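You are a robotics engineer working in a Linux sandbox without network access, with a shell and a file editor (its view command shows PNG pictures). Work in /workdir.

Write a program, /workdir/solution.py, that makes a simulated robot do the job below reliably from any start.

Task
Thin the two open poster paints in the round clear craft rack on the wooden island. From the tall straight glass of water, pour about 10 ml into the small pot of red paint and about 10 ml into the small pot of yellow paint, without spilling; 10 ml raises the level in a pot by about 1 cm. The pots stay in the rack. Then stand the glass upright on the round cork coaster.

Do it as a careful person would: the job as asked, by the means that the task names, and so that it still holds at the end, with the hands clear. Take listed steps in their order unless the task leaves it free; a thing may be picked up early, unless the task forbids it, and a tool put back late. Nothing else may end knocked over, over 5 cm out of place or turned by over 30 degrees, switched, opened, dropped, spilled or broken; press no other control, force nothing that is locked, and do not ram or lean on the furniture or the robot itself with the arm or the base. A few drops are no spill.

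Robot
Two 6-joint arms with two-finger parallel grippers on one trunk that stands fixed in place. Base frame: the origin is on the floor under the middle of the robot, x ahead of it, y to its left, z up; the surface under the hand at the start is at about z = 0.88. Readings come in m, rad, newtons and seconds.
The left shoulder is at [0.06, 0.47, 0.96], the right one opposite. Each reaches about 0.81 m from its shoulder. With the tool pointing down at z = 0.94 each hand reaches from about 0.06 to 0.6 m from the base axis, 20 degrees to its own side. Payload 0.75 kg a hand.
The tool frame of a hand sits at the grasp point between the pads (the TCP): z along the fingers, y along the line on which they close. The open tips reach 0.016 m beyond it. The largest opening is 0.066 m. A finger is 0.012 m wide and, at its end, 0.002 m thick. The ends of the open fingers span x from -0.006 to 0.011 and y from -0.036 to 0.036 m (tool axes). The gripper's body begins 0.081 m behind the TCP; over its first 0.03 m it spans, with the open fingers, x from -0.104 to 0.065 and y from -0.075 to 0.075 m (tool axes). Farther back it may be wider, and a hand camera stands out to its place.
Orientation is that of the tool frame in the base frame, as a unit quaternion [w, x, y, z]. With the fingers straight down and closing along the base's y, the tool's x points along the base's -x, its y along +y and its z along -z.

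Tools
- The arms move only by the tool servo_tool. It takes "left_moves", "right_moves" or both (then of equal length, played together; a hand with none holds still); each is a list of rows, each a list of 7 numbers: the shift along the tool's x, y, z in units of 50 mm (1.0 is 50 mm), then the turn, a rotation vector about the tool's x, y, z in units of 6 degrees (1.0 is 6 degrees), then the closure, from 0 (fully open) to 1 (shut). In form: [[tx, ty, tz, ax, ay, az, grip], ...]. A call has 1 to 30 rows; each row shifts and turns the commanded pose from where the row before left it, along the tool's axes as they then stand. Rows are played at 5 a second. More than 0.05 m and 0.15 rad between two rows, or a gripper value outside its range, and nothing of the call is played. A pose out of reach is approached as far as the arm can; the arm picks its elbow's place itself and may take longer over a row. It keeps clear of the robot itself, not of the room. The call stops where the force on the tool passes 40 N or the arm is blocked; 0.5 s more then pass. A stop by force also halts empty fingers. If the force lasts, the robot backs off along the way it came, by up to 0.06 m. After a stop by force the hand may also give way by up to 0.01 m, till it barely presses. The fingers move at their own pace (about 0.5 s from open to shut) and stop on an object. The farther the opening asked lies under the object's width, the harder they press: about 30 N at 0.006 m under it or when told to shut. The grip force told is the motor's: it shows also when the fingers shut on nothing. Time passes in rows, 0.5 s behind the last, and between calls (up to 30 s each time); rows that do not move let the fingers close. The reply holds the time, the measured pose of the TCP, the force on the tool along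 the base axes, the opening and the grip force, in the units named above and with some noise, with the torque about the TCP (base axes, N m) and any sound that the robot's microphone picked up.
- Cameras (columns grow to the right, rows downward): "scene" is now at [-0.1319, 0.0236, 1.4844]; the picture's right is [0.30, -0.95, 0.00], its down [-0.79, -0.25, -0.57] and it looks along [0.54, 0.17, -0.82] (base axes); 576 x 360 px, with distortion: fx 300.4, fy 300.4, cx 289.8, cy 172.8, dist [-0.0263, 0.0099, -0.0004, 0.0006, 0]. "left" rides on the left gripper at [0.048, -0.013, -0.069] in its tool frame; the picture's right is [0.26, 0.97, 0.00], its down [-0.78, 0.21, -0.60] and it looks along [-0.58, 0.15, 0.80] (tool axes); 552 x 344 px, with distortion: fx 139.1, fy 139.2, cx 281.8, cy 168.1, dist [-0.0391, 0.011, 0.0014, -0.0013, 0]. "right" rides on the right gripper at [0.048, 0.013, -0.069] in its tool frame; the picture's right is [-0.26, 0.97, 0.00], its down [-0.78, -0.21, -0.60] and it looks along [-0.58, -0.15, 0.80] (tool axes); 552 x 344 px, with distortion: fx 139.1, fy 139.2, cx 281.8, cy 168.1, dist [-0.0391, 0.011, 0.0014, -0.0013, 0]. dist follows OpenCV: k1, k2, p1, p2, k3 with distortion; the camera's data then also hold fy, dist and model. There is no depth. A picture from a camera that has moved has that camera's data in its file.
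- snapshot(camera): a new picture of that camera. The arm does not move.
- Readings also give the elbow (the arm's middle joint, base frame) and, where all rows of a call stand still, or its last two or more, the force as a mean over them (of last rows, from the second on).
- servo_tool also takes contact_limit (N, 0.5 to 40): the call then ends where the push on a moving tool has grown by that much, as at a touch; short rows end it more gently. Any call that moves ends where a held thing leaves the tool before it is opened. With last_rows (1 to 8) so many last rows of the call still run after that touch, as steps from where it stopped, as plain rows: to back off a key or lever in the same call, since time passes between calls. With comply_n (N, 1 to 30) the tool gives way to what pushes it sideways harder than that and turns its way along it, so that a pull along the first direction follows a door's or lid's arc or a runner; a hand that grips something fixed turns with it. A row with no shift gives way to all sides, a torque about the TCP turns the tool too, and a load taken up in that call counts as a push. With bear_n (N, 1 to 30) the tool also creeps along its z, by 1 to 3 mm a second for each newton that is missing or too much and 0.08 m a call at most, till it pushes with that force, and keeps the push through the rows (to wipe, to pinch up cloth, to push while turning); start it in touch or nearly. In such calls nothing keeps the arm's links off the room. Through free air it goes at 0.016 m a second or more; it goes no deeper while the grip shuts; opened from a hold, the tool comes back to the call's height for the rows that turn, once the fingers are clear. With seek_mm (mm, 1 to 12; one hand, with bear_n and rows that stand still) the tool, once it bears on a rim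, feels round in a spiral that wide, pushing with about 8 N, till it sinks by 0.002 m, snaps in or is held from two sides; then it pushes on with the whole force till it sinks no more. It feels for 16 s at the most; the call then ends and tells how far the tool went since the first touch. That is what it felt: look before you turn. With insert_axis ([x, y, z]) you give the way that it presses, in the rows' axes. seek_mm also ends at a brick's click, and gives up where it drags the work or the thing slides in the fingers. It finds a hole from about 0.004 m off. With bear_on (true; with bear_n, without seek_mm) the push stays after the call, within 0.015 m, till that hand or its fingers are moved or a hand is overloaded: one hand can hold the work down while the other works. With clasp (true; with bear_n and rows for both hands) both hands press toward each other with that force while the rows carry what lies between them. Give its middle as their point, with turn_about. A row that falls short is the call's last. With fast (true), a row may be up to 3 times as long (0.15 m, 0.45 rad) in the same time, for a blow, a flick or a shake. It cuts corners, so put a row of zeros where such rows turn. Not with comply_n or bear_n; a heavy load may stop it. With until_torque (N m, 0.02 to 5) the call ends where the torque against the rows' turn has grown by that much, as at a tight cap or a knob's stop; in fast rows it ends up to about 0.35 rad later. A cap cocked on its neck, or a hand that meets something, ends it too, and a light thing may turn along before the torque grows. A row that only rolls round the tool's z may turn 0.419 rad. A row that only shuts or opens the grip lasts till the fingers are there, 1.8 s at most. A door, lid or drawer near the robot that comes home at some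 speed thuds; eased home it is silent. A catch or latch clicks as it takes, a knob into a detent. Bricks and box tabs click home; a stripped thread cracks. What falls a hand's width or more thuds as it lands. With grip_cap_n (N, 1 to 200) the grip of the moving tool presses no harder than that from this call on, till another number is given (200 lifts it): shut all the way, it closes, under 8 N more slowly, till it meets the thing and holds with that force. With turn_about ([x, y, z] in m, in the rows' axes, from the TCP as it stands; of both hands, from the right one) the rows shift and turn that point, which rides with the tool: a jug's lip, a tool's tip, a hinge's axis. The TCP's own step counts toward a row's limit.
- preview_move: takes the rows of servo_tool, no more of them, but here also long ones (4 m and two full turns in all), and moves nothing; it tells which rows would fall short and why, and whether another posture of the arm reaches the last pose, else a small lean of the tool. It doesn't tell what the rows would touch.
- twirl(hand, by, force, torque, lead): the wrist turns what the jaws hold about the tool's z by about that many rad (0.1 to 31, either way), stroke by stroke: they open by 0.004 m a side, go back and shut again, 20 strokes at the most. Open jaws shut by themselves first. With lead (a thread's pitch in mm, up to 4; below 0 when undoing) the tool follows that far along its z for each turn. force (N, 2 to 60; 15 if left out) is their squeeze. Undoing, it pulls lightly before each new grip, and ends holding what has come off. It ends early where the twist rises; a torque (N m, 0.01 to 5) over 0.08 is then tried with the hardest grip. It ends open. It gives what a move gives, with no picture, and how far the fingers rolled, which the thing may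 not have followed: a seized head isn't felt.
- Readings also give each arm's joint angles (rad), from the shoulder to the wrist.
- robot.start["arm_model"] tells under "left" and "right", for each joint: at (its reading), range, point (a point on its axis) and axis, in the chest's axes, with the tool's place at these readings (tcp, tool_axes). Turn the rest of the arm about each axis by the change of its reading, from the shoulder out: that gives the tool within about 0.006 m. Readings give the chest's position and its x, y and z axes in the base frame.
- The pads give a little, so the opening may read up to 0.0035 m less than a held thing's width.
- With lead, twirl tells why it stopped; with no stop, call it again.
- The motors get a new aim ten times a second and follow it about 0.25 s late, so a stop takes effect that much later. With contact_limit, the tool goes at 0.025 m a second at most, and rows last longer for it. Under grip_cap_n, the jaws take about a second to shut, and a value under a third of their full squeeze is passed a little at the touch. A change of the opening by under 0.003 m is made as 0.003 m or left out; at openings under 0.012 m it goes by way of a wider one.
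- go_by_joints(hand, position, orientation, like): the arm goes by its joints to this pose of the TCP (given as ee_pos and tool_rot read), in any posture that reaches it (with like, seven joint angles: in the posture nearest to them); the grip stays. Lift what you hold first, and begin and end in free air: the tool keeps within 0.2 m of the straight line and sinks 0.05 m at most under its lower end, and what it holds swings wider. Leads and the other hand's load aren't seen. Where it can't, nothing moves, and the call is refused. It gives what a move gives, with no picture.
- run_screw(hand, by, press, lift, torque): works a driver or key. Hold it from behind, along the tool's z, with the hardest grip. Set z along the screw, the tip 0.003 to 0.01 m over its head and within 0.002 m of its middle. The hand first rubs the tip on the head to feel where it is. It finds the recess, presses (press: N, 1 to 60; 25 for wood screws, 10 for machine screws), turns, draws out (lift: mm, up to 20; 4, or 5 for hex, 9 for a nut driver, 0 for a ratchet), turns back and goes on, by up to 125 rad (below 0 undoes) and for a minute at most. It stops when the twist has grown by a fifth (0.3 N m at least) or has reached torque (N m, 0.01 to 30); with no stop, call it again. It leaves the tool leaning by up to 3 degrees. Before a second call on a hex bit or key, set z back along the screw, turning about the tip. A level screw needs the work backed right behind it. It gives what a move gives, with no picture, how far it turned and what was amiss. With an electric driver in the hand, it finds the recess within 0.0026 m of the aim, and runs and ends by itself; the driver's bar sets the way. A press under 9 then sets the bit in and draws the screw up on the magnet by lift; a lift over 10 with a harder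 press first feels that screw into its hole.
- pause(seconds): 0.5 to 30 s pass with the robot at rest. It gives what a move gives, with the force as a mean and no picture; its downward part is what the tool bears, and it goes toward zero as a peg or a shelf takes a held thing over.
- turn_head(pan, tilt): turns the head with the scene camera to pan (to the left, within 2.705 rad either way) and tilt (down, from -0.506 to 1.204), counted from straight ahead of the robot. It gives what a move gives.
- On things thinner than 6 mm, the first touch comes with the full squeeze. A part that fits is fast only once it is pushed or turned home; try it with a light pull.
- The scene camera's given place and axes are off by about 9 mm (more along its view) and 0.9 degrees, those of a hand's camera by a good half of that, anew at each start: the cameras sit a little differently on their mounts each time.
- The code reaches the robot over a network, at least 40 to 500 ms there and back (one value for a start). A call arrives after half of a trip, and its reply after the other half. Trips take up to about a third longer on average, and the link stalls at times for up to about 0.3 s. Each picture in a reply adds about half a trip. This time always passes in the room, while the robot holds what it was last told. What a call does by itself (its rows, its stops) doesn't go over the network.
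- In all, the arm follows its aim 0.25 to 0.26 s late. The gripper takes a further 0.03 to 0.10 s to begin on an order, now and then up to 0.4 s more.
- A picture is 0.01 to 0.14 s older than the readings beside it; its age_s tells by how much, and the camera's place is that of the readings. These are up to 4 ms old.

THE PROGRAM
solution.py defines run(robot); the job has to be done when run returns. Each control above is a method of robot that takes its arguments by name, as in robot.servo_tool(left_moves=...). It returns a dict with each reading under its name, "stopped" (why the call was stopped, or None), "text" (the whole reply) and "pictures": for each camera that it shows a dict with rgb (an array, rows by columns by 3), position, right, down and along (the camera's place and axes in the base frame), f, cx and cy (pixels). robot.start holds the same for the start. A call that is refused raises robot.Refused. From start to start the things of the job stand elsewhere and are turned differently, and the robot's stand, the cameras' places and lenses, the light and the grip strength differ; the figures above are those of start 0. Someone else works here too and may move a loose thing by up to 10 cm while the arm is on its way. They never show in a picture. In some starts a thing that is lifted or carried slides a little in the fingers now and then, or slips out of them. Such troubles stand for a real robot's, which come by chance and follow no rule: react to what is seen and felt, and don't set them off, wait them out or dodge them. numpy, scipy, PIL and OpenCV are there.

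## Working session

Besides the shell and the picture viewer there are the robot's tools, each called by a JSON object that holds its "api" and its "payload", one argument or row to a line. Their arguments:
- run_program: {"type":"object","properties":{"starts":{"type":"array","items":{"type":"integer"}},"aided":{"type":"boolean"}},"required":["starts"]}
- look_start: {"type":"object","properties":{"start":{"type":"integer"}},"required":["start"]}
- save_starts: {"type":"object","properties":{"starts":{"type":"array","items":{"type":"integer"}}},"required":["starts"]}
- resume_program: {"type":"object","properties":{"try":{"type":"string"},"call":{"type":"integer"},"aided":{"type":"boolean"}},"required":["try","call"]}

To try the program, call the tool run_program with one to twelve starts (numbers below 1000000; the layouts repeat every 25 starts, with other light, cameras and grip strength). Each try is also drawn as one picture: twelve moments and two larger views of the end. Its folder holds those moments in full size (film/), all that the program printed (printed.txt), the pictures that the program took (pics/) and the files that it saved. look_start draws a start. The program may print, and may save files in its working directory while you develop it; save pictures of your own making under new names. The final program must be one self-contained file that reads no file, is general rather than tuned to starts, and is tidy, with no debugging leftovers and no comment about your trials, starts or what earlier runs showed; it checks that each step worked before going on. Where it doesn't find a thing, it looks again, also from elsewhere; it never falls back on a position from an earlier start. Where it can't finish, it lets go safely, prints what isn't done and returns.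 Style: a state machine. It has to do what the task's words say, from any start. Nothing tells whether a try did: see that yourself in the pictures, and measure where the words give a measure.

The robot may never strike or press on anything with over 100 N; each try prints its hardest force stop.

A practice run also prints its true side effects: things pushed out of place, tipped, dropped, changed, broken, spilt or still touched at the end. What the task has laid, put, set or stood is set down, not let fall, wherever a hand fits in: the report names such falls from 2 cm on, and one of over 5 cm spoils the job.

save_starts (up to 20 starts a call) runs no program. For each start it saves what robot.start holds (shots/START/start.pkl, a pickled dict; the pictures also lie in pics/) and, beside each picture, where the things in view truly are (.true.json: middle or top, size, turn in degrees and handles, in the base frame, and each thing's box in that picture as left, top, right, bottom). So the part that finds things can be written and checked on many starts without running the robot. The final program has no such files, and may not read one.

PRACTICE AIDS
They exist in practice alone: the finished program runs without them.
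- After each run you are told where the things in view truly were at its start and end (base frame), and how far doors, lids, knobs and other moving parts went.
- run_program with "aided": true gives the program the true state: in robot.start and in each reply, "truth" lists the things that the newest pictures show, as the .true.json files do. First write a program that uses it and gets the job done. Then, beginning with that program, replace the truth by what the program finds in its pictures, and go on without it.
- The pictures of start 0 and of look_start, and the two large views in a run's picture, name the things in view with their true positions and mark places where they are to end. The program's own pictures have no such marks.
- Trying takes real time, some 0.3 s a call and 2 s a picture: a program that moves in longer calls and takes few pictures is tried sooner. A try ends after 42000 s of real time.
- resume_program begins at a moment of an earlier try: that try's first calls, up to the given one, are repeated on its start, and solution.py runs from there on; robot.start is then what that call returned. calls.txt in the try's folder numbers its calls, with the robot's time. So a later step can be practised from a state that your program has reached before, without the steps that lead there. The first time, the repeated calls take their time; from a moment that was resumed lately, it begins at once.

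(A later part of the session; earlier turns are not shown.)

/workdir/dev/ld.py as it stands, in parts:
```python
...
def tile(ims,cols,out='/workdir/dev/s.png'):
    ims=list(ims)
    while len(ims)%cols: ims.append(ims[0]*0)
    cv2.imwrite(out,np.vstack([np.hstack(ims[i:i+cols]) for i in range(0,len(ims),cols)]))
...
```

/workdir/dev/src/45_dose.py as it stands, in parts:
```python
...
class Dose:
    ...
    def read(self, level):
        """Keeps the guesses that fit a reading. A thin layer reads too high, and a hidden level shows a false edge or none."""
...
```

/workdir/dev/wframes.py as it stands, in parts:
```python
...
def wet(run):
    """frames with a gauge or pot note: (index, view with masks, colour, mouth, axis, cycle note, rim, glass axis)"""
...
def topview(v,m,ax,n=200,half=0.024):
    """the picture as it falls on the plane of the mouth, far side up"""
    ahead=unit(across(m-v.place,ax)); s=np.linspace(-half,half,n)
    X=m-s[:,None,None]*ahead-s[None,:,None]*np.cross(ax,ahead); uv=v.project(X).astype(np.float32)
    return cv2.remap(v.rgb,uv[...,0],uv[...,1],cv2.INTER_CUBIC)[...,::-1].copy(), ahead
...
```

```bash
cd /workdir/dev; cat pots.py sv.py; python pots.py 027 160 2; grep -v " play " ../runs/027_start124/say.txt | grep -v " rim \| aside \| lower \| lean " | awk '$1>300 && $1<420' | grep -v STATE | cut -c1-200 | sed -n 1,150p
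```

```text
# pots RUNPREFIX : first, last-but-two.. last gauge frames for each pot
__name__="lib"; exec(open("/workdir/dev/gtest.py").read())
n=int(sys.argv[2]) if len(sys.argv)>2 else 190; k=int(sys.argv[3]) if len(sys.argv)>3 else 3; ims=[]
for r in sorted(glob.glob('/workdir/runs/%s*/log.pkl'%sys.argv[1])):
    run=r.split('/')[-2]; F=[f for f in wet(run) if f['kind']=='gauge' and f['cy']]
    for c in('red','yellow'):
        G=[f for f in F if f['cy'][1]==c]
        for f in (G[:1]+(G[:1]*k+G)[-k:] if G else [None]*(k+1)):
            if f is None: ims.append(np.zeros((n,n,3),np.uint8)); continue
            im=topview(f['v'],f['m'],f['ax'],n,0.032)[0]; cv2.putText(im,'%s %.1f %.1f'%(run[9:],f['cy'][3],f['cy'][6]),(2,14),0,.5,(255,255,255),2); cv2.putText(im,'%s %.1f %.1f'%(run[9:],f['cy'][3],f['cy'][6]),(2,14),0,.5,(0,0,0),1); ims.append(im)
tile(ims,2*k+2)
# sv SCALE RUN:idx,..  : hand views with the glass fit that followed
exec(open('/workdir/dev/lib.py').read())
sc=float(sys.argv[1]); ims=[]
for a in sys.argv[2:]:
    run,idx=a.split(':'); L=load(run); A=views(L)
    for k in idx.split(','):
        i,h,v,q,tr,notes=min(A,key=lambda f:abs(f[0]-int(k))); sets=[]; p,R=forward(h,q)[:2]
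        for n in notes:
            if n[0]=='rim': 
                ax=np.array(n[2])*DEG; ax=np.r_[ax,np.sqrt(1-ax@ax)]; sets.append((glass_outline(v.place,np.array(n[1])[None]*1e-3,ax[None],16)[0][0],(0,255,0)))
            if n[0]=='hold':
                hd=holdof(n); sets.append((glass_outline(v.place,(p+R@hd.rim)[None],(R@hd.axis)[None],16)[0][0],(255,0,0)))
            if n[0]=='coaster': sets.append((circle(np.array(n[1])*1e-3,UP,COASTER_RADIUS,40)[0],(0,0,255)))
        ims.append(crop(v,sets,(60,0,500,344),sc,run[9:]+' '+str(i)))
tile(ims,int(1800/440/sc))
 315.2 2120 #556 hold [ 37.348   0.735 -10.542] [ 55.64    0.642 -13.658] 0.558
 317.6 2129 #561 hold [ 37.837  -0.578 -12.009] [ 56.019  -0.369 -12.023] 0.592
 321.7 2142 #566 hold [ 35.142  -0.061 -10.081] [56.613  0.083 -8.819] 0.597
 321.7 2143 #569 way 88.0 -75.0 0.015 1.0 6.309
 321.7 2143 #570 route left [ 1.173  0.424  1.443 -1.656  0.658 -1.398] [array([ 1.154,  0.276,  1.569, -1.404,  0.979, -0.45 ])]
 329.0 2164 #575 hold [34.446  1.14  -8.999] [56.537 -0.195 -9.292] 0.515
 329.0 2164 #576 sight pot [11.874 -4.603 16.631] 0.755
 329.0 2165 #577 way 88.0 -75.0 0.015 1.0 5.87
 333.7 2200 #582 hold [ 34.978   0.445 -10.011] [56.638 -0.066 -8.658] 0.526
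 333.7 2200 #583 pot yellow [480.143 118.856 953.189] [-3.267 -3.513] 0.787
 333.7 2200 #584 miss [-16.112  -6.799  68.397]
 336.7 2314 #589 hold [ 35.423  -0.297 -10.601] [56.678  0.024 -8.39 ] 0.528
 336.7 2314 #590 pot yellow [477.143 115.24  952.785] [-2.295 -2.89 ] 0.75
 336.7 2314 #591 miss [ 1.13   2.76  25.767]
 338.7 2408 #596 hold [ 35.468  -0.167 -10.706] [56.676  0.184 -8.405] 0.531
 338.7 2408 #597 pot yellow [477.275 113.378 953.296] [-3.381 -3.015] 0.736
 338.7 2408 #598 miss [-0.096  1.216  8.574]
 342.1 2499 #605 hold [ 35.561  -0.345 -10.896] [56.704  0.215 -8.212] 0.532
 342.1 2499 #606 pot yellow [476.451 113.134 952.112] [-3.01  -2.889] 0.726
 342.1 2499 #607 miss [ 0.499  1.563 -1.234]
 345.0 2509 #615 hold [ 35.548  -0.518 -10.706] [56.707 -0.097 -8.193] 0.529
 345.0 2509 #616 gauge [477.115 112.91  952.261] [-2.629 -2.6  ] 0.686
 345.0 2509 #617 cycle yellow 70.5 10.485 0.0 0.0 0.0 74.941 65.343 [ 0.157  1.068 -0.236]
 347.5 2589 #624 hold [ 35.483  -0.399 -10.73 ] [56.716 -0.042 -8.13 ] 0.548
 347.5 2589 #625 gauge [476.622 113.243 951.488] [-2.629 -2.6  ] 0.718
 347.5 2589 #626 cycle yellow 72.7 10.569 0.131 -0.065 0.018 76.125 66.356 [0.496 1.387 0.212]
 350.6 2711 #633 hold [ 35.421  -0.321 -10.778] [56.704 -0.024 -8.216] 0.551
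 350.6 2711 #634 gauge [476.828 113.127 951.868] [-2.629 -2.6  ] 0.712
 350.6 2711 #635 cycle yellow 74.9 10.489 0.192 0.005 0.039 77.224 66.257 [0.494 1.475 0.748]
 353.8 2868 #642 hold [ 35.29   -0.422 -10.73 ] [56.716 -0.19  -8.126] 0.551
 353.8 2868 #643 gauge [476.814 112.81  951.559] [-2.629 -2.6  ] 0.671
 353.8 2868 #644 cycle yellow 77.1 9.524 0.59 -0.117 0.69 76.077 66.177 [0.663 1.14  1.384]
 356.9 3055 #651 hold [ 35.404  -0.368 -10.681] [56.69  -0.028 -8.312] 0.556
 356.9 3055 #652 gauge [476.984 112.817 951.103] [-2.629 -2.6  ] 0.724
 356.9 3055 #653 cycle yellow 78.4 9.227 0.785 -0.065 1.528 76.405 66.507 [0.514 1.385 2.153]
 360.5 3253 #660 hold [ 35.363  -0.242 -10.64 ] [56.696 -0.138 -8.268] 0.555
 360.5 3253 #661 gauge [476.804 113.175 951.347] [-2.629 -2.6  ] 0.658
 360.5 3253 #662 cycle yellow 79.6 7.326 0.739 -0.04 3.289 76.598 66.203 [0.589 1.267 1.525]
 364.0 3446 #669 hold [ 35.364  -0.336 -10.699] [56.692 -0.185 -8.295] 0.534
 364.0 3446 #670 gauge [476.624 113.218 951.665] [-2.629 -2.6  ] 0.6
 364.0 3446 #671 cycle yellow 79.7 4.612 0.601 -0.094 5.393 76.583 66.368 [0.769 1.224 1.207]
 367.6 3618 #678 hold [ 35.271  -0.162 -10.508] [56.684 -0.132 -8.349] 0.569
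 367.6 3618 #679 gauge [476.567 113.262 951.558] [-2.629 -2.6  ] 0.579
 367.6 3618 #680 cycle yellow 79.9 3.824 0.584 0.021 6.641 76.767 66.258 [0.826 1.18  1.314]
 371.1 3776 #687 hold [ 35.269  -0.053 -10.489] [56.671  0.131 -8.44 ] 0.571
 371.1 3777 #688 gauge [477.124 113.608 951.152] [-2.629 -2.6  ] 0.526
 371.1 3777 #689 cycle yellow 79.8 4.127 0.728 0.31 7.38 77.015 66.055 [0.079 1.256 1.638]
 374.6 3920 #696 hold [ 35.343  -0.403 -10.657] [56.699 -0.274 -8.245] 0.573
 374.6 3920 #697 gauge [477.064 113.132 951.505] [-2.629 -2.6  ] 0.688
 374.6 3920 #698 cycle yellow 80.8 0.0 1.079 0.298 8.695 77.317 66.251 [0.387 1.174 2.182]
 378.1 4010 #705 hold [ 35.35   -0.231 -10.641] [56.695 -0.114 -8.275] 0.578
 378.1 4011 #706 gauge [475.009 112.568 953.946] [-2.629 -2.6  ] 0.303
 378.1 4011 #707 cycle yellow 80.1 0.0 0.959 0.599 9.163 77.458 66.511 [ 2.366  2.064 -0.423]
 385.3 4118 #716 relay [ 0.405 -0.056  0.884] 0.026 45
 385.3 4118 #717 route left [ 1.162  0.33   1.485 -1.421  1.019 -0.459] [array([ 1.178,  0.424,  1.425, -1.695,  0.652, -1.301])]
 390.9 4134 #722 hold [ 34.028   0.382 -15.104] [ 56.125   0.168 -11.524] 0.616
 390.9 4134 #723 margin 80.0
 390.9 4136 #726 hold [ 34.02    0.397 -15.101] [ 56.12    0.25  -11.543] 0.616
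```

View /workdir/runs/027_start124/film.png

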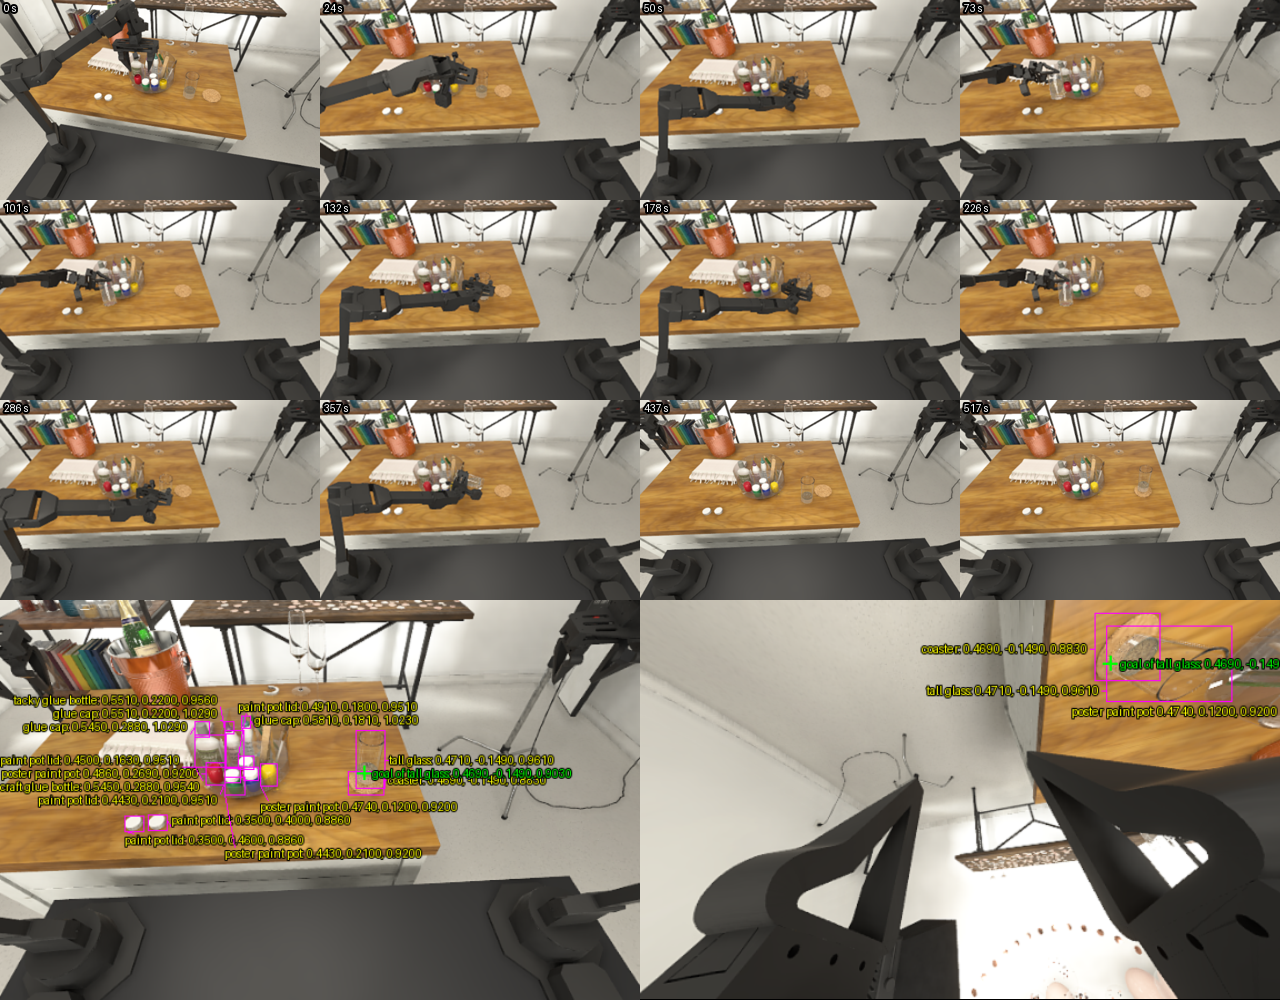

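View /workdir/dev/s.png

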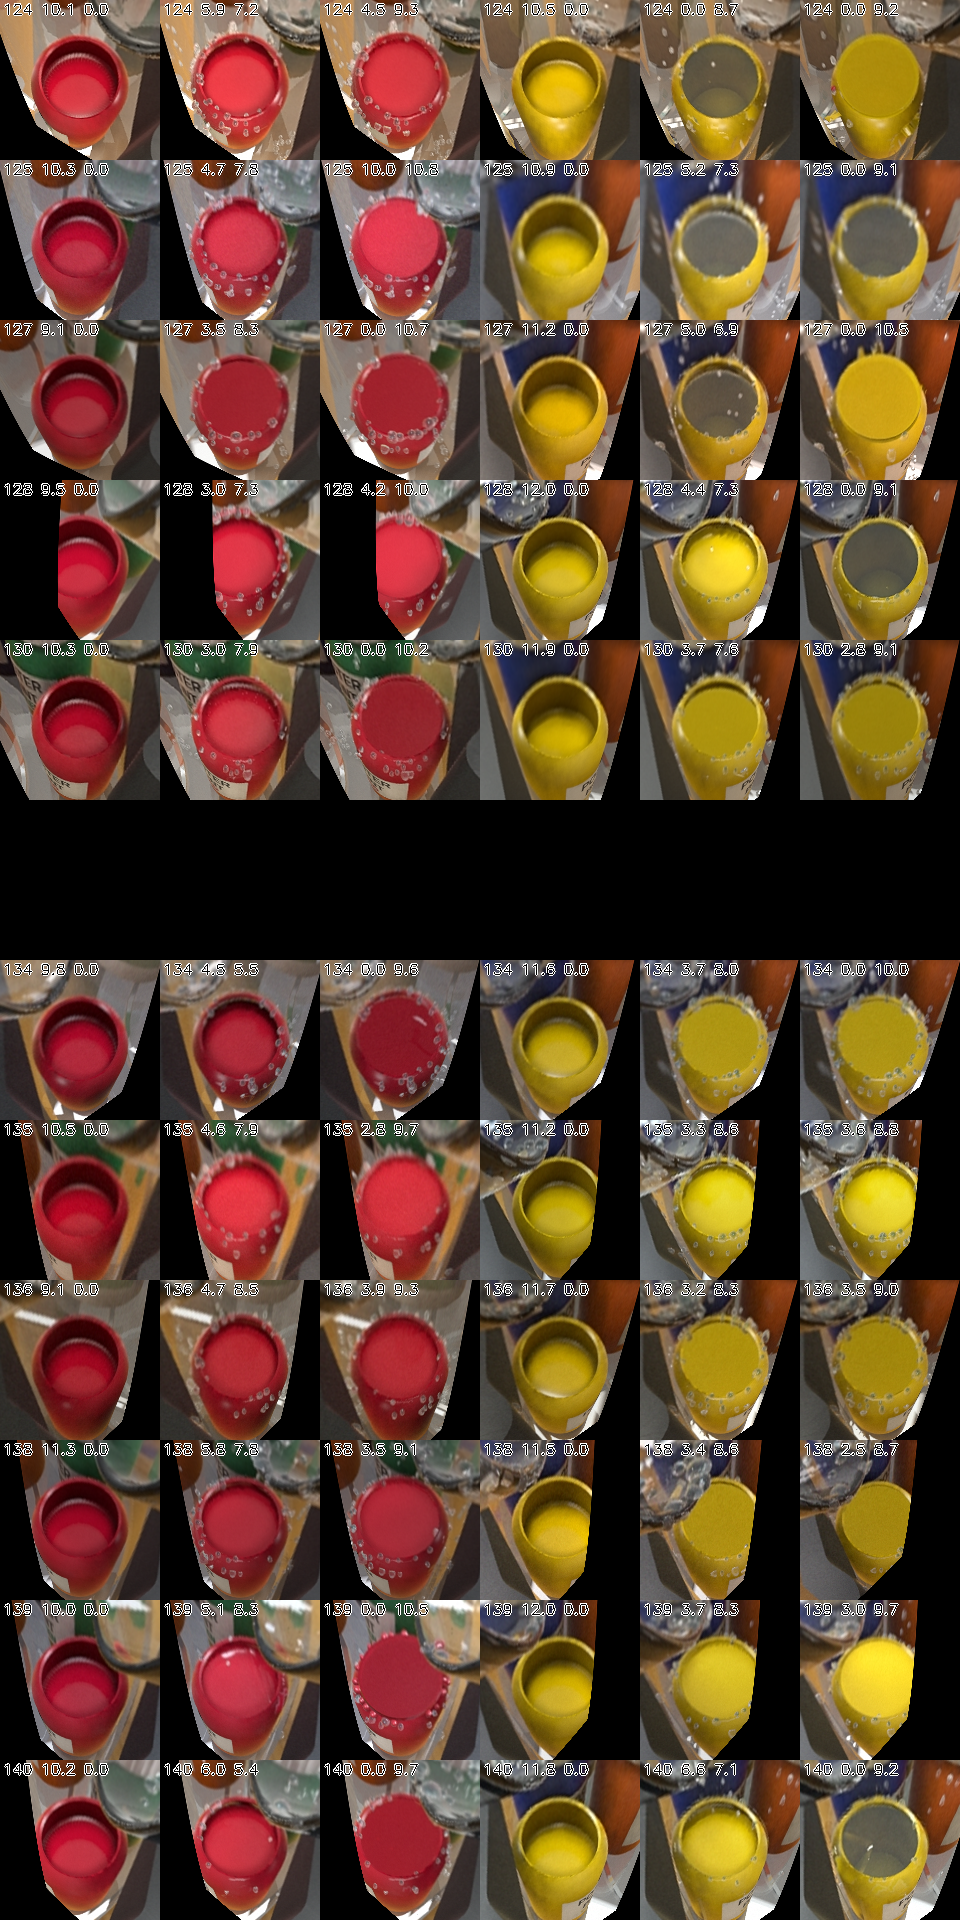

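```bash
cd /workdir/dev; cat gtest.py | head -50; cat > seq1.py <<'E'
# seq1 RUN colour : all gauge frames of one pot, top view, wide
__name__="lib"; exec(open("/workdir/dev/gtest.py").read())
ims=[]; n=int(sys.argv[1]); half=float(sys.argv[2])
for a in sys.argv[3:]:
    run,c=a.split(':')[:2]; k=int(a.split(':')[2]) if a.count(':')>1 else 6
    G=[f for f in wet(run) if f['kind']=='gauge' and f['cy'] and f['cy'][1][0]==c]
    for f in (G[:1]*k+G)[-k:]:
        im=topview(f['v'],f['m'],f['ax'],n,half)[0]; t='%s %.1f d%.1f s%.2f g%.1f'%(run[9:],f['cy'][2],f['cy'][3],f['cy'][5],f['cy'][6])
        cv2.putText(im,t,(2,14),0,.5,(255,255,255),3); cv2.putText(im,t,(2,14),0,.5,(0,0,0),1); ims.append(im)
tile(ims,k)
E
python seq1.py 280 0.05 027_start124:r 027_start124:y 027_start127:y 027_start125:y 027_start140:y
```

```text
exec(open('/workdir/dev/wframes.py').read().split("if __name__")[0])
import glob,os
def frames(runs):
    out=[]
    for run in runs:
        for f in wet(run):
            f['run']=run; out.append(f)
    return out
def strip(v,m,ax,n=100):
    """unrolled far wall: rows depth 0..16 mm, columns angle"""
    ahead=unit(across(m-v.place,ax)); a=np.linspace(-0.9,0.9,n)[:,None]; d=np.linspace(0,0.018,n)
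    X=(m+POT_BORE*(np.cos(a)*ahead-np.sin(a)*np.cross(ax,ahead)))[None]-d[:,None,None]*ax; uv=v.project(X).astype(np.float32)
    im=cv2.remap(v.rgb,uv[...,0],uv[...,1],cv2.INTER_CUBIC)[...,::-1].copy(); im[~v.shows(X)]//=3; return im
def cell(f,d,n=130,label=None):
    im=topview(f['v'],f['m'],f['ax'],n)[0]; s=strip(f['v'],f['m'],f['ax'],n)
    if d is not None: y=int(d/0.018*n); cv2.line(s,(0,y),(14,y),(0,255,0),1); cv2.line(s,(n-14,y),(n,y),(0,255,0),1)
    cv2.putText(im,label or '%d %s'%(f['i'],'%.1f'%(d*1e3) if d is not None else '-'),(2,12),0,.45,(255,255,255),1); return np.vstack([im,s])
if __name__=='__main__':
    F=[f for f in frames(sys.argv[1].split(',')) if f['colour']==sys.argv[2] and f['kind']=='gauge']; print(len(F))
    F=[F[int(k)] for k in np.linspace(0,len(F)-1,min(len(F),int(sys.argv[3])))]
    tile([cell(f,liquid_depth(f['v'],f['m'],f['ax'])) for f in F],12)
```

View /workdir/dev/s.png

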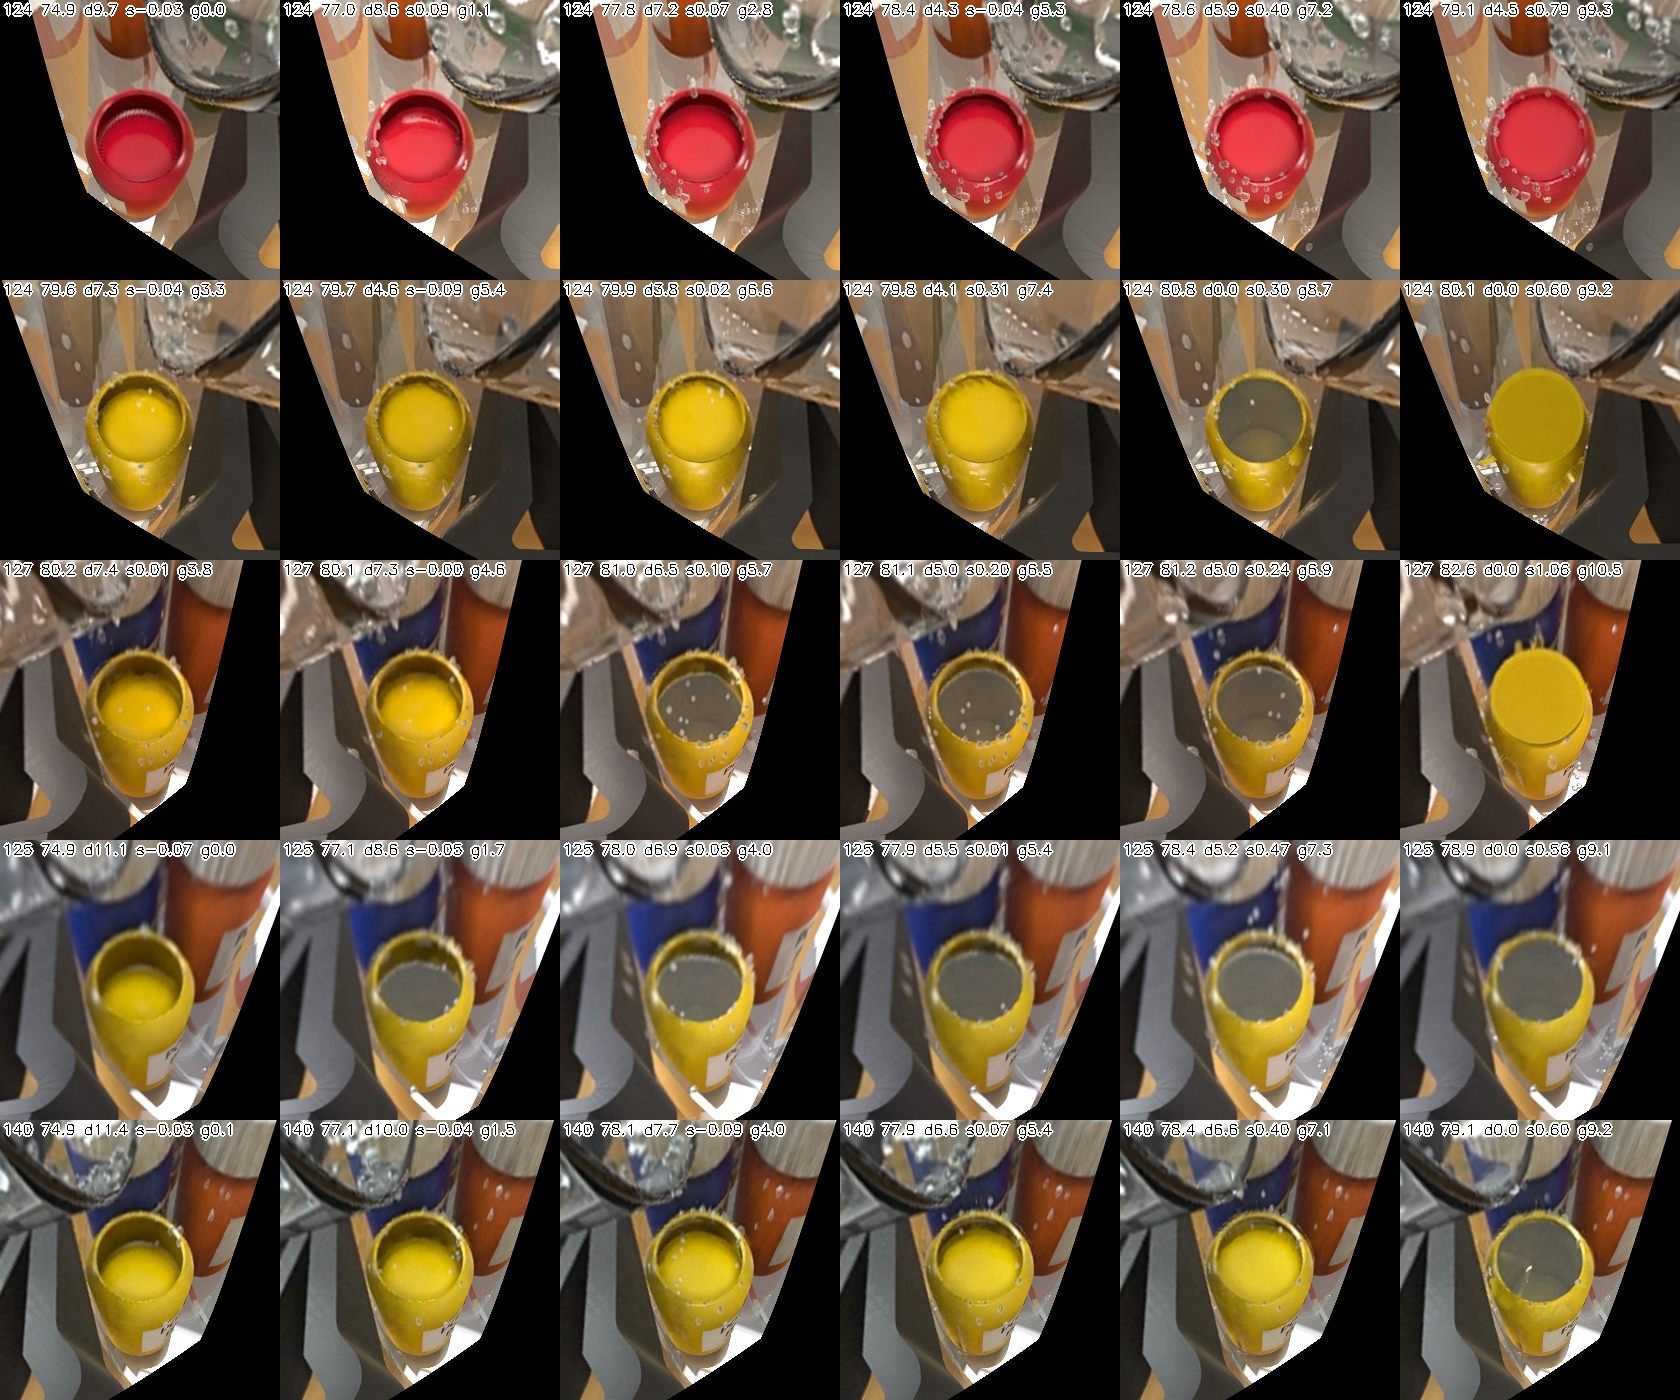

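```bash
cd /workdir/dev; cat ld.py | head -30; cat plantest.py; cat layouts.py | head -30; ls ../runs | grep -E "start(6|106|31|56|81)$"; for r in ../runs/0*_start106 ../runs/02*_start6; do echo $r; grep -E "pourer|relay|TROUBLE| glass \[| sight \[" $r/say.txt | head -14 | cut -c1-170; done
```

```text
import sys,time,pickle,json,glob; sys.path.insert(0,'/workdir/dev')
for _f in sorted(glob.glob('/workdir/dev/src/[1-5]*.py')): exec(open(_f).read())
from layouts import layout
np.set_printoptions(precision=1,suppress=True,linewidth=200)
def loadpic(f):
    d=json.load(open(f.replace('.png','.json'))); d['rgb']=cv2.imread(f)[...,::-1].copy(); return d
def draw(view,sets,scale=2):
    im=cv2.resize(view.rgb[...,::-1],None,fx=scale,fy=scale,interpolation=cv2.INTER_CUBIC)
    for X,c in sets:
        for u in view.project(np.atleast_2d(X)): cv2.circle(im,tuple(((u+0.5)*scale).astype(int)),1,c,-1)
    return im
def tile(ims,cols,out='/workdir/dev/s.png'):
    ims=list(ims)
    while len(ims)%cols: ims.append(ims[0]*0)
    cv2.imwrite(out,np.vstack([np.hstack(ims[i:i+cols]) for i in range(0,len(ims),cols)]))
def note(*a): pass
exec(open('/workdir/dev/ld.py').read())
for s in range(25):
    L=layout(s); w=World({c:at_height(L[c],POT_TOP) for c in('red','yellow')},0); G=at_height(L['glass'],TABLE); w.coaster=at_height(L['coaster'],COASTER_TOP)
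    out=[]; t=time.time()
    for h,c in(('right','red'),('left','red'),('right','yellow')):
        P=plan_pours(w,h,USUAL_HOLD,c)
        if P:
            p=P[0]; pl,ax=pouring_pose(USUAL_HOLD,w.pots[c],p.azimuth,p.spin,p.height)
            Q=[inverse(h,pl,tilted(USUAL_HOLD,ax,t_),p.flip)[0] for t_ in (READY_TILT,POUR_TILT,POUR_TILT+4*DEG)]; room=w.clearance(h,np.array(Q),USUAL_HOLD,(c,)).min()
        out.append('%s%s '%(h[0],c[0])+('%4d %3d h%2d r%2d v%2d o%2d %4.1f'%(p.azimuth/DEG,p.spin/DEG,p.height*1e3+.1,room*1e3,past_finger(h,pl,tilted(USUAL_HOLD,ax,READY_TILT),w.pots[c])*1e3,outreach(Q[0])[1]*100,p.score*1e3) if P else ' '*29))
    for h,f in(('right',G),('left',G),('right',w.coaster)):
        S=plan_stances(w,h,USUAL_HOLD,f)
        out.append(h[0]+' '+('%4d %2d'%(S[0].azimuth/DEG,S[0].score*1e3) if S else ' '*7))
    print('%2d'%s,'|'.join(out),'%.1f'%(time.time()-t))
import json,glob,numpy as np
def layout(s):
    T=[]
    for f in glob.glob(f'/workdir/shots/{s}/pics/*.true.json'): T+=json.load(open(f))['things']
    def all_(n):
        out=[]
        for t in T:
            if t['name']==n and not any(np.allclose(t['centre'],o) for o in out): out.append(np.array(t['centre']))
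        return out
    pots=all_('poster paint pot'); lids=[l for l in all_('paint pot lid') if l[2]>0.93]
    op=[p for p in pots if not any(np.linalg.norm(p[:2]-l[:2])<0.01 for l in lids)]
    op.sort(key=lambda p:p[1])
    g=all_('tall glass'); c=all_('coaster')
    return dict(yellow=op[0] if op else None,red=op[-1] if len(op)>1 else None,glass=g[0] if g else None,coaster=c[0] if c else None,loose=[l for l in all_('paint pot lid') if l[2]<0.9],all=T)
if __name__=='__main__':
    for s in range(25):
        L=layout(s); R=np.array([0.06,-0.47]); Lf=np.array([0.06,0.47])
        print(s,' '.join('%s %s R%.2f L%.2f |'%(k[0],np.round(L[k][:2],3),np.linalg.norm(L[k][:2]-R),np.linalg.norm(L[k][:2]-Lf)) if L[k] is not None else k+' ?' for k in('yellow','red','glass','coaster')))
    names={}
    for s in range(25):
        for t in layout(s)['all']: names.setdefault(t['name'],set()).add(s)
    for n in names: print(n,len(names[n]))
005_start6
024_start106
../runs/024_start106
   7.2   10 #10 glass [ 0.611 -0.099  0.88 ] 0.975
   7.2   15 #13 pourer red {'right': -1, 'left': np.float64(0.005723673841590742)}
   7.2   18 #15 pourer yellow {'right': np.float64(0.006176298846705228), 'left': np.float64(0.007317756915564119)}
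  19.4   32 #25 sight [-15.027  -4.023  -5.057] [-3.956 -6.501] 0.605 True
  47.0   95 #80 relay [ 0.465 -0.084  0.88 ] 0.009 12
  81.0  156 #126 glass [ 0.476 -0.077  0.88 ] 1.057
  94.5  179 #139 sight [-7.273 -3.679 -0.562] [1.335 1.322] 0.67 True
 148.4  307 #230 TROUBLE the red pot was lost from sight
 161.5  336 #256 TROUBLE the red pot was lost from sight
 172.8  370 #282 TROUBLE the red pot was lost from sight
 184.3  401 #308 TROUBLE the red pot was lost from sight
 202.2  449 #355 TROUBLE the red pot was lost from sight
 222.9  506 #404 TROUBLE the red pot was lost from sight
 242.0  560 #451 TROUBLE the red pot was lost from sight
../runs/02*_start6grep: ../runs/02*_start6/say.txt: No such file or directory
```

```bash
cd /workdir/dev; cat dsim.py; cat seqs.py
```

```text
exec(open('/workdir/dev/ld.py').read())
def trial(seed,gm=2.6,pw=1.7,v=False):
    r=np.random.default_rng(seed); on=r.normal(74.7,2.2); gain=gm*np.exp(.15*r.normal()); vis=r.normal(6.2,.8); sh0=r.normal(4.7,.7); g=0; d=Dose(Level(.011,0)); e0=r.normal(0,.2); wet=0; n=0; big=0; o=''
    d.read(d.dry)
    while not d.over():
        p=d.next_tilts().max()/DEG; n+=1
        if r.random()<.02: on+=r.normal()
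        x=gain*(max(p-on-g/8+r.normal(0,.22),0)/3)**pw*np.exp(r.normal(0,.2)); g+=x; wet+=x>.05; big=max(big,x)
        if g<vis: rise=g+.5*min(g/.3,1)*np.exp(-g/2)+e0+r.normal(0,.5 if g>.1 else .2)-(2 if r.random()<.05 and g>3 else 0)
        elif r.random()<np.clip((g-5)/8,.05,.7): rise=None
        else: rise=g+r.normal(0,.5) if r.random()<.3 and g<8.5 else r.normal(5.5,1.1)
        if r.random()<.02: rise=r.uniform(0,8)
        d.read(Level(None if rise is None else .011-rise/ML_PER_RISE,.17*max(g-sh0,0)+r.normal(0,np.interp(g,[3,6],[.06,.18]))))
        o+=' %.1f:%.1f/%.1f'%(p,g,d.given())
    if v: print(round(on,1),o)
    return g,wet,n,big
if __name__=='__main__':
    for s in range(5): trial(s,v=True)
    for gm,pw in((2.6,1.7),(2.0,1.7),(3.2,1.7)):
        R=np.array([trial(s,gm,pw) for s in range(300)]); print(gm,pw,'g',np.percentile(R[:,0],[1,5,25,50,75,95,99]),'wet %.1f n %.1f'%(R[:,1].mean(),R[:,2].mean()),'big',np.percentile(R[:,3],[50,95,99]))
__name__="lib"; exec(open("/workdir/dev/gtest.py").read())
def profile(view, mouth, up, span=0.5, pc=40):
    sight = mouth - view.place
    ahead, angles = unit(across(sight, up)), np.linspace(-span, span, 25)[:, None]
    limit = (POT_BORE - POT_MOUTH) * -(sight @ up) / (sight @ ahead + POT_MOUTH)
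    depths = np.arange(0, 0.022, 0.0001)
    wall = mouth + POT_BORE * (np.cos(angles) * ahead + np.sin(angles) * np.cross(up, ahead))
    wall = wall[:, None] - depths[:, None] * up
    wall = wall[view.shows(wall[:, 50])]
    return limit*1e3, view.read(smooth(view.rgb,0.4), wall).astype(np.float16)
S=[]
for r in sorted(sum((glob.glob('/workdir/runs/%s*/log.pkl'%p) for p in sys.argv[1:]),[])):
    run=r.split('/')[-2]; L=load(run); F={f['i']:f for f in wet(run) if f['kind']=='gauge'}; pend=None; hd=None; seq=None; lastplay=None; up=UP
    for i,e in enumerate(L,1):
        if e[0]=='note':
            n=e[1]
            if n[0]=='hold' and (hd is None or seq is None or slid(hd,holdof(n))): hd=holdof(n)
            if n[0]=='STATE' and n[1]=='aim': seq=None
            if n[0]=='play': lastplay=n
        if e[0]=='servo_tool' and seq is not None and lastplay:
            rows=np.array(list(e[1].values())[0]); h=lastplay[1]; c=np.cumsum(rows[:,5])*6*DEG
            if np.abs(rows[:,:5]).max()<1e-6 and np.abs(c).max()>4*DEG and abs(c[-1])<3*DEG:
                q=lastplay[3].copy(); lag=lastplay[4][5]*1e-3; k=np.abs(c).argmax(); q[5]+=-lag+SIDE[h]*c[k]
                pend=(tilt_of(seq['hold'],forward(h,q)[1],seq['up'])/DEG, len(rows))
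        if i in F:
            f=F[i]; lim,P=profile(f['v'],f['m'],f['ax'])
            if seq is None: seq=dict(run=run,colour=f['colour'],hold=hd,up=f['ax'],steps=[(None,lim,P,i)]); S.append(seq)
            elif pend: seq['steps'].append((pend[0],lim,P,i)); pend=None
            seq['hold']=hd
for s in S: del s['hold']
pickle.dump(S,open('/workdir/dev/seqs.pkl','wb'))
```

```bash
cd /workdir/dev; python plantest.py; python layouts.py | head -25; grep -h "margin" ../runs/02[67]*/say.txt | awk '{print $5}' | sort | uniq -c
```

```text
 0 rr                              |lr   -4 -70 h15 r 3 v21 o23  6.1|ry    4  75 h15 r 2 v20 o61  6.1|r   20 24|l  -10 24|r  -29 26 1.3
 1 rr                              |lr   -4 -70 h15 r 3 v21 o28  6.1|ry    4  75 h15 r 2 v20 o56  6.1|r   20 24|l        |r  -29 26 1.5
 2 rr                              |lr   -4 -70 h18 r 4 v21 o31  4.9|ry    4  75 h15 r 2 v20 o64  4.7|r   14 24|l   -5 24|r   70 26 0.9
 3 rr                              |lr   -4 -70 h15 r 3 v21 o38  6.1|ry    4  75 h15 r 2 v20 o51  6.1|r  -40 24|l        |r  -14 26 1.8
 4 rr  -96  75 h18 r 4 v20 o57  5.6|lr   -4 -70 h15 r 3 v21 o53  6.1|ry    4  75 h15 r 2 v20 o37  6.1|r   59 24|l        |r    0 26 2.1
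 5 rr                              |lr   -4 -70 h15 r 3 v21 o35  6.1|ry    4  75 h15 r 2 v20 o55  6.1|r   -5 24|l  -40 24|r   59 26 1.5
 6 rr                              |lr   -4 -70 h15 r 3 v21 o42  6.1|ry    4  75 h15 r 2 v20 o57  6.1|r   20 17|l        |r  -45 26 1.3
 7 rr  -64  75 h18 r 3 v20 o65  2.9|lr   -4 -70 h15 r 3 v21 o43  6.1|ry    4  75 h15 r 2 v20 o46  6.1|r   14 24|l        |r   59 26 2.2
 8 rr  -96  75 h18 r 4 v20 o53  5.6|lr   -4 -70 h15 r 3 v21 o52  6.1|ry    4  75 h15 r 2 v20 o32  6.1|r  -20 24|l        |r   59 26 2.4
 9 rr  -64  75 h18 r 3 v20 o66  2.3|lr   -4 -70 h15 r 3 v21 o38  6.1|ry    4  75 h15 r 2 v20 o47  6.1|r  100 24|l        |r  -45 26 2.1
10 rr                              |lr   -4 -70 h15 r 3 v21 o33  6.1|ry    4  75 h15 r 2 v20 o59  6.1|r    5 24|l   -5 24|r  -25 26 1.2
11 rr  -68  75 h18 r 3 v20 o66  2.4|lr   -4 -70 h15 r 3 v21 o48  6.1|ry    4  75 h15 r 2 v20 o47  6.1|r   95 24|l        |r   45 26 2.1
12 rr  -96  75 h18 r 4 v20 o55  5.6|lr   -4 -70 h15 r 3 v21 o49  6.1|ry    4  75 h15 r 2 v20 o35  6.1|r  -55 24|l        |r  -35 26 2.2
13 rr                              |lr   -4 -70 h15 r 3 v21 o40  6.1|ry    4  75 h15 r 2 v20 o56  6.1|r  105 24|l        |r  -20 26 1.3
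14 rr  -16  70 h30 r 0 v22 o67 -8.0|lr   -4 -75 h12 r 2 v20 o43  7.5|ry    4  75 h15 r 2 v20 o51  6.1|r    0 24|l  -29 24|r   -5 26 1.7
15 rr                              |lr   -4 -70 h15 r 3 v21 o34  6.1|ry    4  75 h15 r 2 v20 o52  6.1|r   70 24|l        |r   75 26 1.7
16 rr                              |lr   -4 -70 h15 r 3 v21 o44  6.1|ry    4  75 h15 r 2 v20 o52  6.1|r  -55 24|l        |r  -20 26 1.6
17 rr                              |lr   12 -80 h24 r 2 v17 o32  3.8|ry    4  75 h15 r 2 v20 o57  6.1|r   59 24|l        |r   10 26 1.2
18 rr  -92  75 h18 r 4 v20 o60  5.6|lr   -4 -70 h15 r 3 v21 o50  6.1|ry    4  75 h15 r 2 v20 o40  6.1|r   65 24|l        |r  -20 26 2.1
19 rr  -68  75 h18 r 3 v20 o67  1.5|lr   -4 -70 h15 r 3 v21 o49  6.1|ry    4  75 h15 r 2 v20 o48  6.1|r   75 24|l        |r   50 26 2.0
20 rr  -84  75 h18 r 4 v20 o62  5.6|lr   -4 -70 h15 r 3 v21 o47  6.1|ry    4  75 h15 r 2 v20 o42  6.1|r  -50 24|l        |r   40 26 2.0
21 rr                              |lr   -4 -70 h15 r 3 v21 o28  6.1|ry    4  75 h15 r 2 v20 o56  6.1|r   65 24|l        |r    0 26 1.4
22 rr                              |lr   20 -75 h18 r 3 v20 o21  5.6|ry    0  80 h18 r 2 v18 o60  5.8|r  115 24|l   14 24|r  -29 26 1.1
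23 rr  -84  75 h18 r 4 v20 o59  5.6|lr    0 -75 h18 r 3 v20 o42  5.6|ry    4  75 h15 r 2 v20 o39  6.1|r    5 24|l        |r    5 26 2.2
24 rr                              |lr    4 -70 h18 r 2 v21 o38  4.6|ry   -4  75 h15 r 2 v20 o68 -0.8|r   -5 24|l  -14 24|r    5 26 0.7
0 y [0.343 0.12 ] R0.65 L0.45 | r [0.328 0.258] R0.78 L0.34 | g [ 0.393 -0.059] R0.53 L0.63 | c [ 0.522 -0.134] R0.57 L0.76 |
1 y [0.343 0.07 ] R0.61 L0.49 | r [0.328 0.208] R0.73 L0.37 | g [ 0.435 -0.085] R0.54 L0.67 | c [ 0.617 -0.213] R0.61 L0.88 |
2 y [0.412 0.12 ] R0.69 L0.50 | r [0.414 0.268] R0.82 L0.41 | g [0.389 0.021] R0.59 L0.56 | c [ 0.584 -0.081] R0.65 L0.76 |
3 y [ 0.393 -0.001] R0.58 L0.58 | r [0.378 0.137] R0.69 L0.46 | g [ 0.454 -0.276] R0.44 L0.84 | c [ 0.664 -0.212] R0.66 L0.91 |
4 y [ 0.393 -0.155] R0.46 L0.71 | r [ 0.378 -0.017] R0.55 L0.58 | g [ 0.283 -0.252] R0.31 L0.76 | c [ 0.536 -0.334] R0.50 L0.93 |
5 y [0.393 0.031] R0.60 L0.55 | r [0.378 0.169] R0.71 L0.44 | g [ 0.327 -0.089] R0.47 L0.62 | c [ 0.586 -0.15 ] R0.62 L0.81 |
6 y [0.465 0.02 ] R0.64 L0.61 | r [0.45  0.158] R0.74 L0.50 | g [ 0.591 -0.107] R0.64 L0.78 | c [ 0.546 -0.25 ] R0.53 L0.87 |
7 y [ 0.393 -0.058] R0.53 L0.62 | r [0.378 0.08 ] R0.64 L0.50 | g [ 0.475 -0.211] R0.49 L0.80 | c [ 0.594 -0.267] R0.57 L0.91 |
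8 y [ 0.343 -0.169] R0.41 L0.70 | r [ 0.328 -0.031] R0.51 L0.57 | g [ 0.365 -0.331] R0.34 L0.86 | c [ 0.518 -0.376] R0.47 L0.96 |
9 y [ 0.35 -0.03] R0.53 L0.58 | r [0.335 0.108] R0.64 L0.45 | g [ 0.483 -0.159] R0.53 L0.76 | c [ 0.599 -0.369] R0.55 L1.00 |
10 y [0.408 0.07 ] R0.64 L0.53 | r [0.393 0.208] R0.76 L0.42 | g [ 0.437 -0.053] R0.56 L0.64 | c [ 0.598 -0.169] R0.62 L0.84 |
11 y [ 0.437 -0.08 ] R0.54 L0.67 | r [0.422 0.058] R0.64 L0.55 | g [ 0.484 -0.294] R0.46 L0.87 | c [ 0.698 -0.268] R0.67 L0.98 |
12 y [ 0.343 -0.139] R0.44 L0.67 | r [ 0.328 -0.001] R0.54 L0.54 | g [ 0.297 -0.317] R0.28 L0.82 | c [ 0.462 -0.392] R0.41 L0.95 |
13 y [0.439 0.02 ] R0.62 L0.59 | r [0.424 0.158] R0.73 L0.48 | g [ 0.379 -0.195] R0.42 L0.74 | c [ 0.634 -0.211] R0.63 L0.89 |
14 y [ 0.443 -0.032] R0.58 L0.63 | r [0.43  0.116] R0.69 L0.51 | g [ 0.408 -0.128] R0.49 L0.69 | c [ 0.634 -0.225] R0.62 L0.90 |
15 y [0.354 0.02 ] R0.57 L0.54 | r [0.339 0.158] R0.69 L0.42 | g [ 0.409 -0.142] R0.48 L0.70 | c [ 0.623 -0.194] R0.63 L0.87 |
16 y [ 0.447 -0.03 ] R0.59 L0.63 | r [0.432 0.108] R0.69 L0.52 | g [ 0.36  -0.232] R0.38 L0.76 | c [ 0.714 -0.278] R0.68 L0.99 |
17 y [0.36 0.07] R0.62 L0.50 | r [0.374 0.215] R0.75 L0.40 | g [ 0.349 -0.183] R0.41 L0.71 | c [ 0.5   -0.088] R0.58 L0.71 |
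18 y [ 0.393 -0.123] R0.48 L0.68 | r [0.378 0.015] R0.58 L0.56 | g [ 0.361 -0.31 ] R0.34 L0.84 | c [ 0.6   -0.347] R0.55 L0.98 |
19 y [ 0.453 -0.08 ] R0.55 L0.68 | r [0.438 0.058] R0.65 L0.56 | g [ 0.362 -0.16 ] R0.43 L0.70 | c [ 0.63  -0.269] R0.60 L0.93 |
20 y [ 0.393 -0.099] R0.50 L0.66 | r [0.378 0.039] R0.60 L0.54 | g [ 0.345 -0.248] R0.36 L0.77 | c [ 0.617 -0.313] R0.58 L0.96 |
21 y [0.343 0.07 ] R0.61 L0.49 | r [0.328 0.208] R0.73 L0.37 | g [ 0.494 -0.047] R0.61 L0.68 | c [ 0.499 -0.172] R0.53 L0.78 |
22 y [0.256 0.12 ] R0.62 L0.40 | r [0.241 0.258] R0.75 L0.28 | g [ 0.309 -0.003] R0.53 L0.53 | c [ 0.402 -0.189] R0.44 L0.74 |
23 y [ 0.298 -0.08 ] R0.46 L0.60 | r [0.283 0.058] R0.57 L0.47 | g [ 0.404 -0.263] R0.40 L0.81 | c [ 0.549 -0.272] R0.53 L0.89 |
24 y [0.474 0.12 ] R0.72 L0.54 | r [0.486 0.269] R0.85 L0.47 | g [ 0.441 -0.027] R0.58 L0.63 | c [ 0.469 -0.15 ] R0.52 L0.74 |
      1 36.0
      1 40.0
      1 44.0
      1 48.0
      1 52.0
      1 60.0
      1 64.0
      2 72.0
     19 80.0
```

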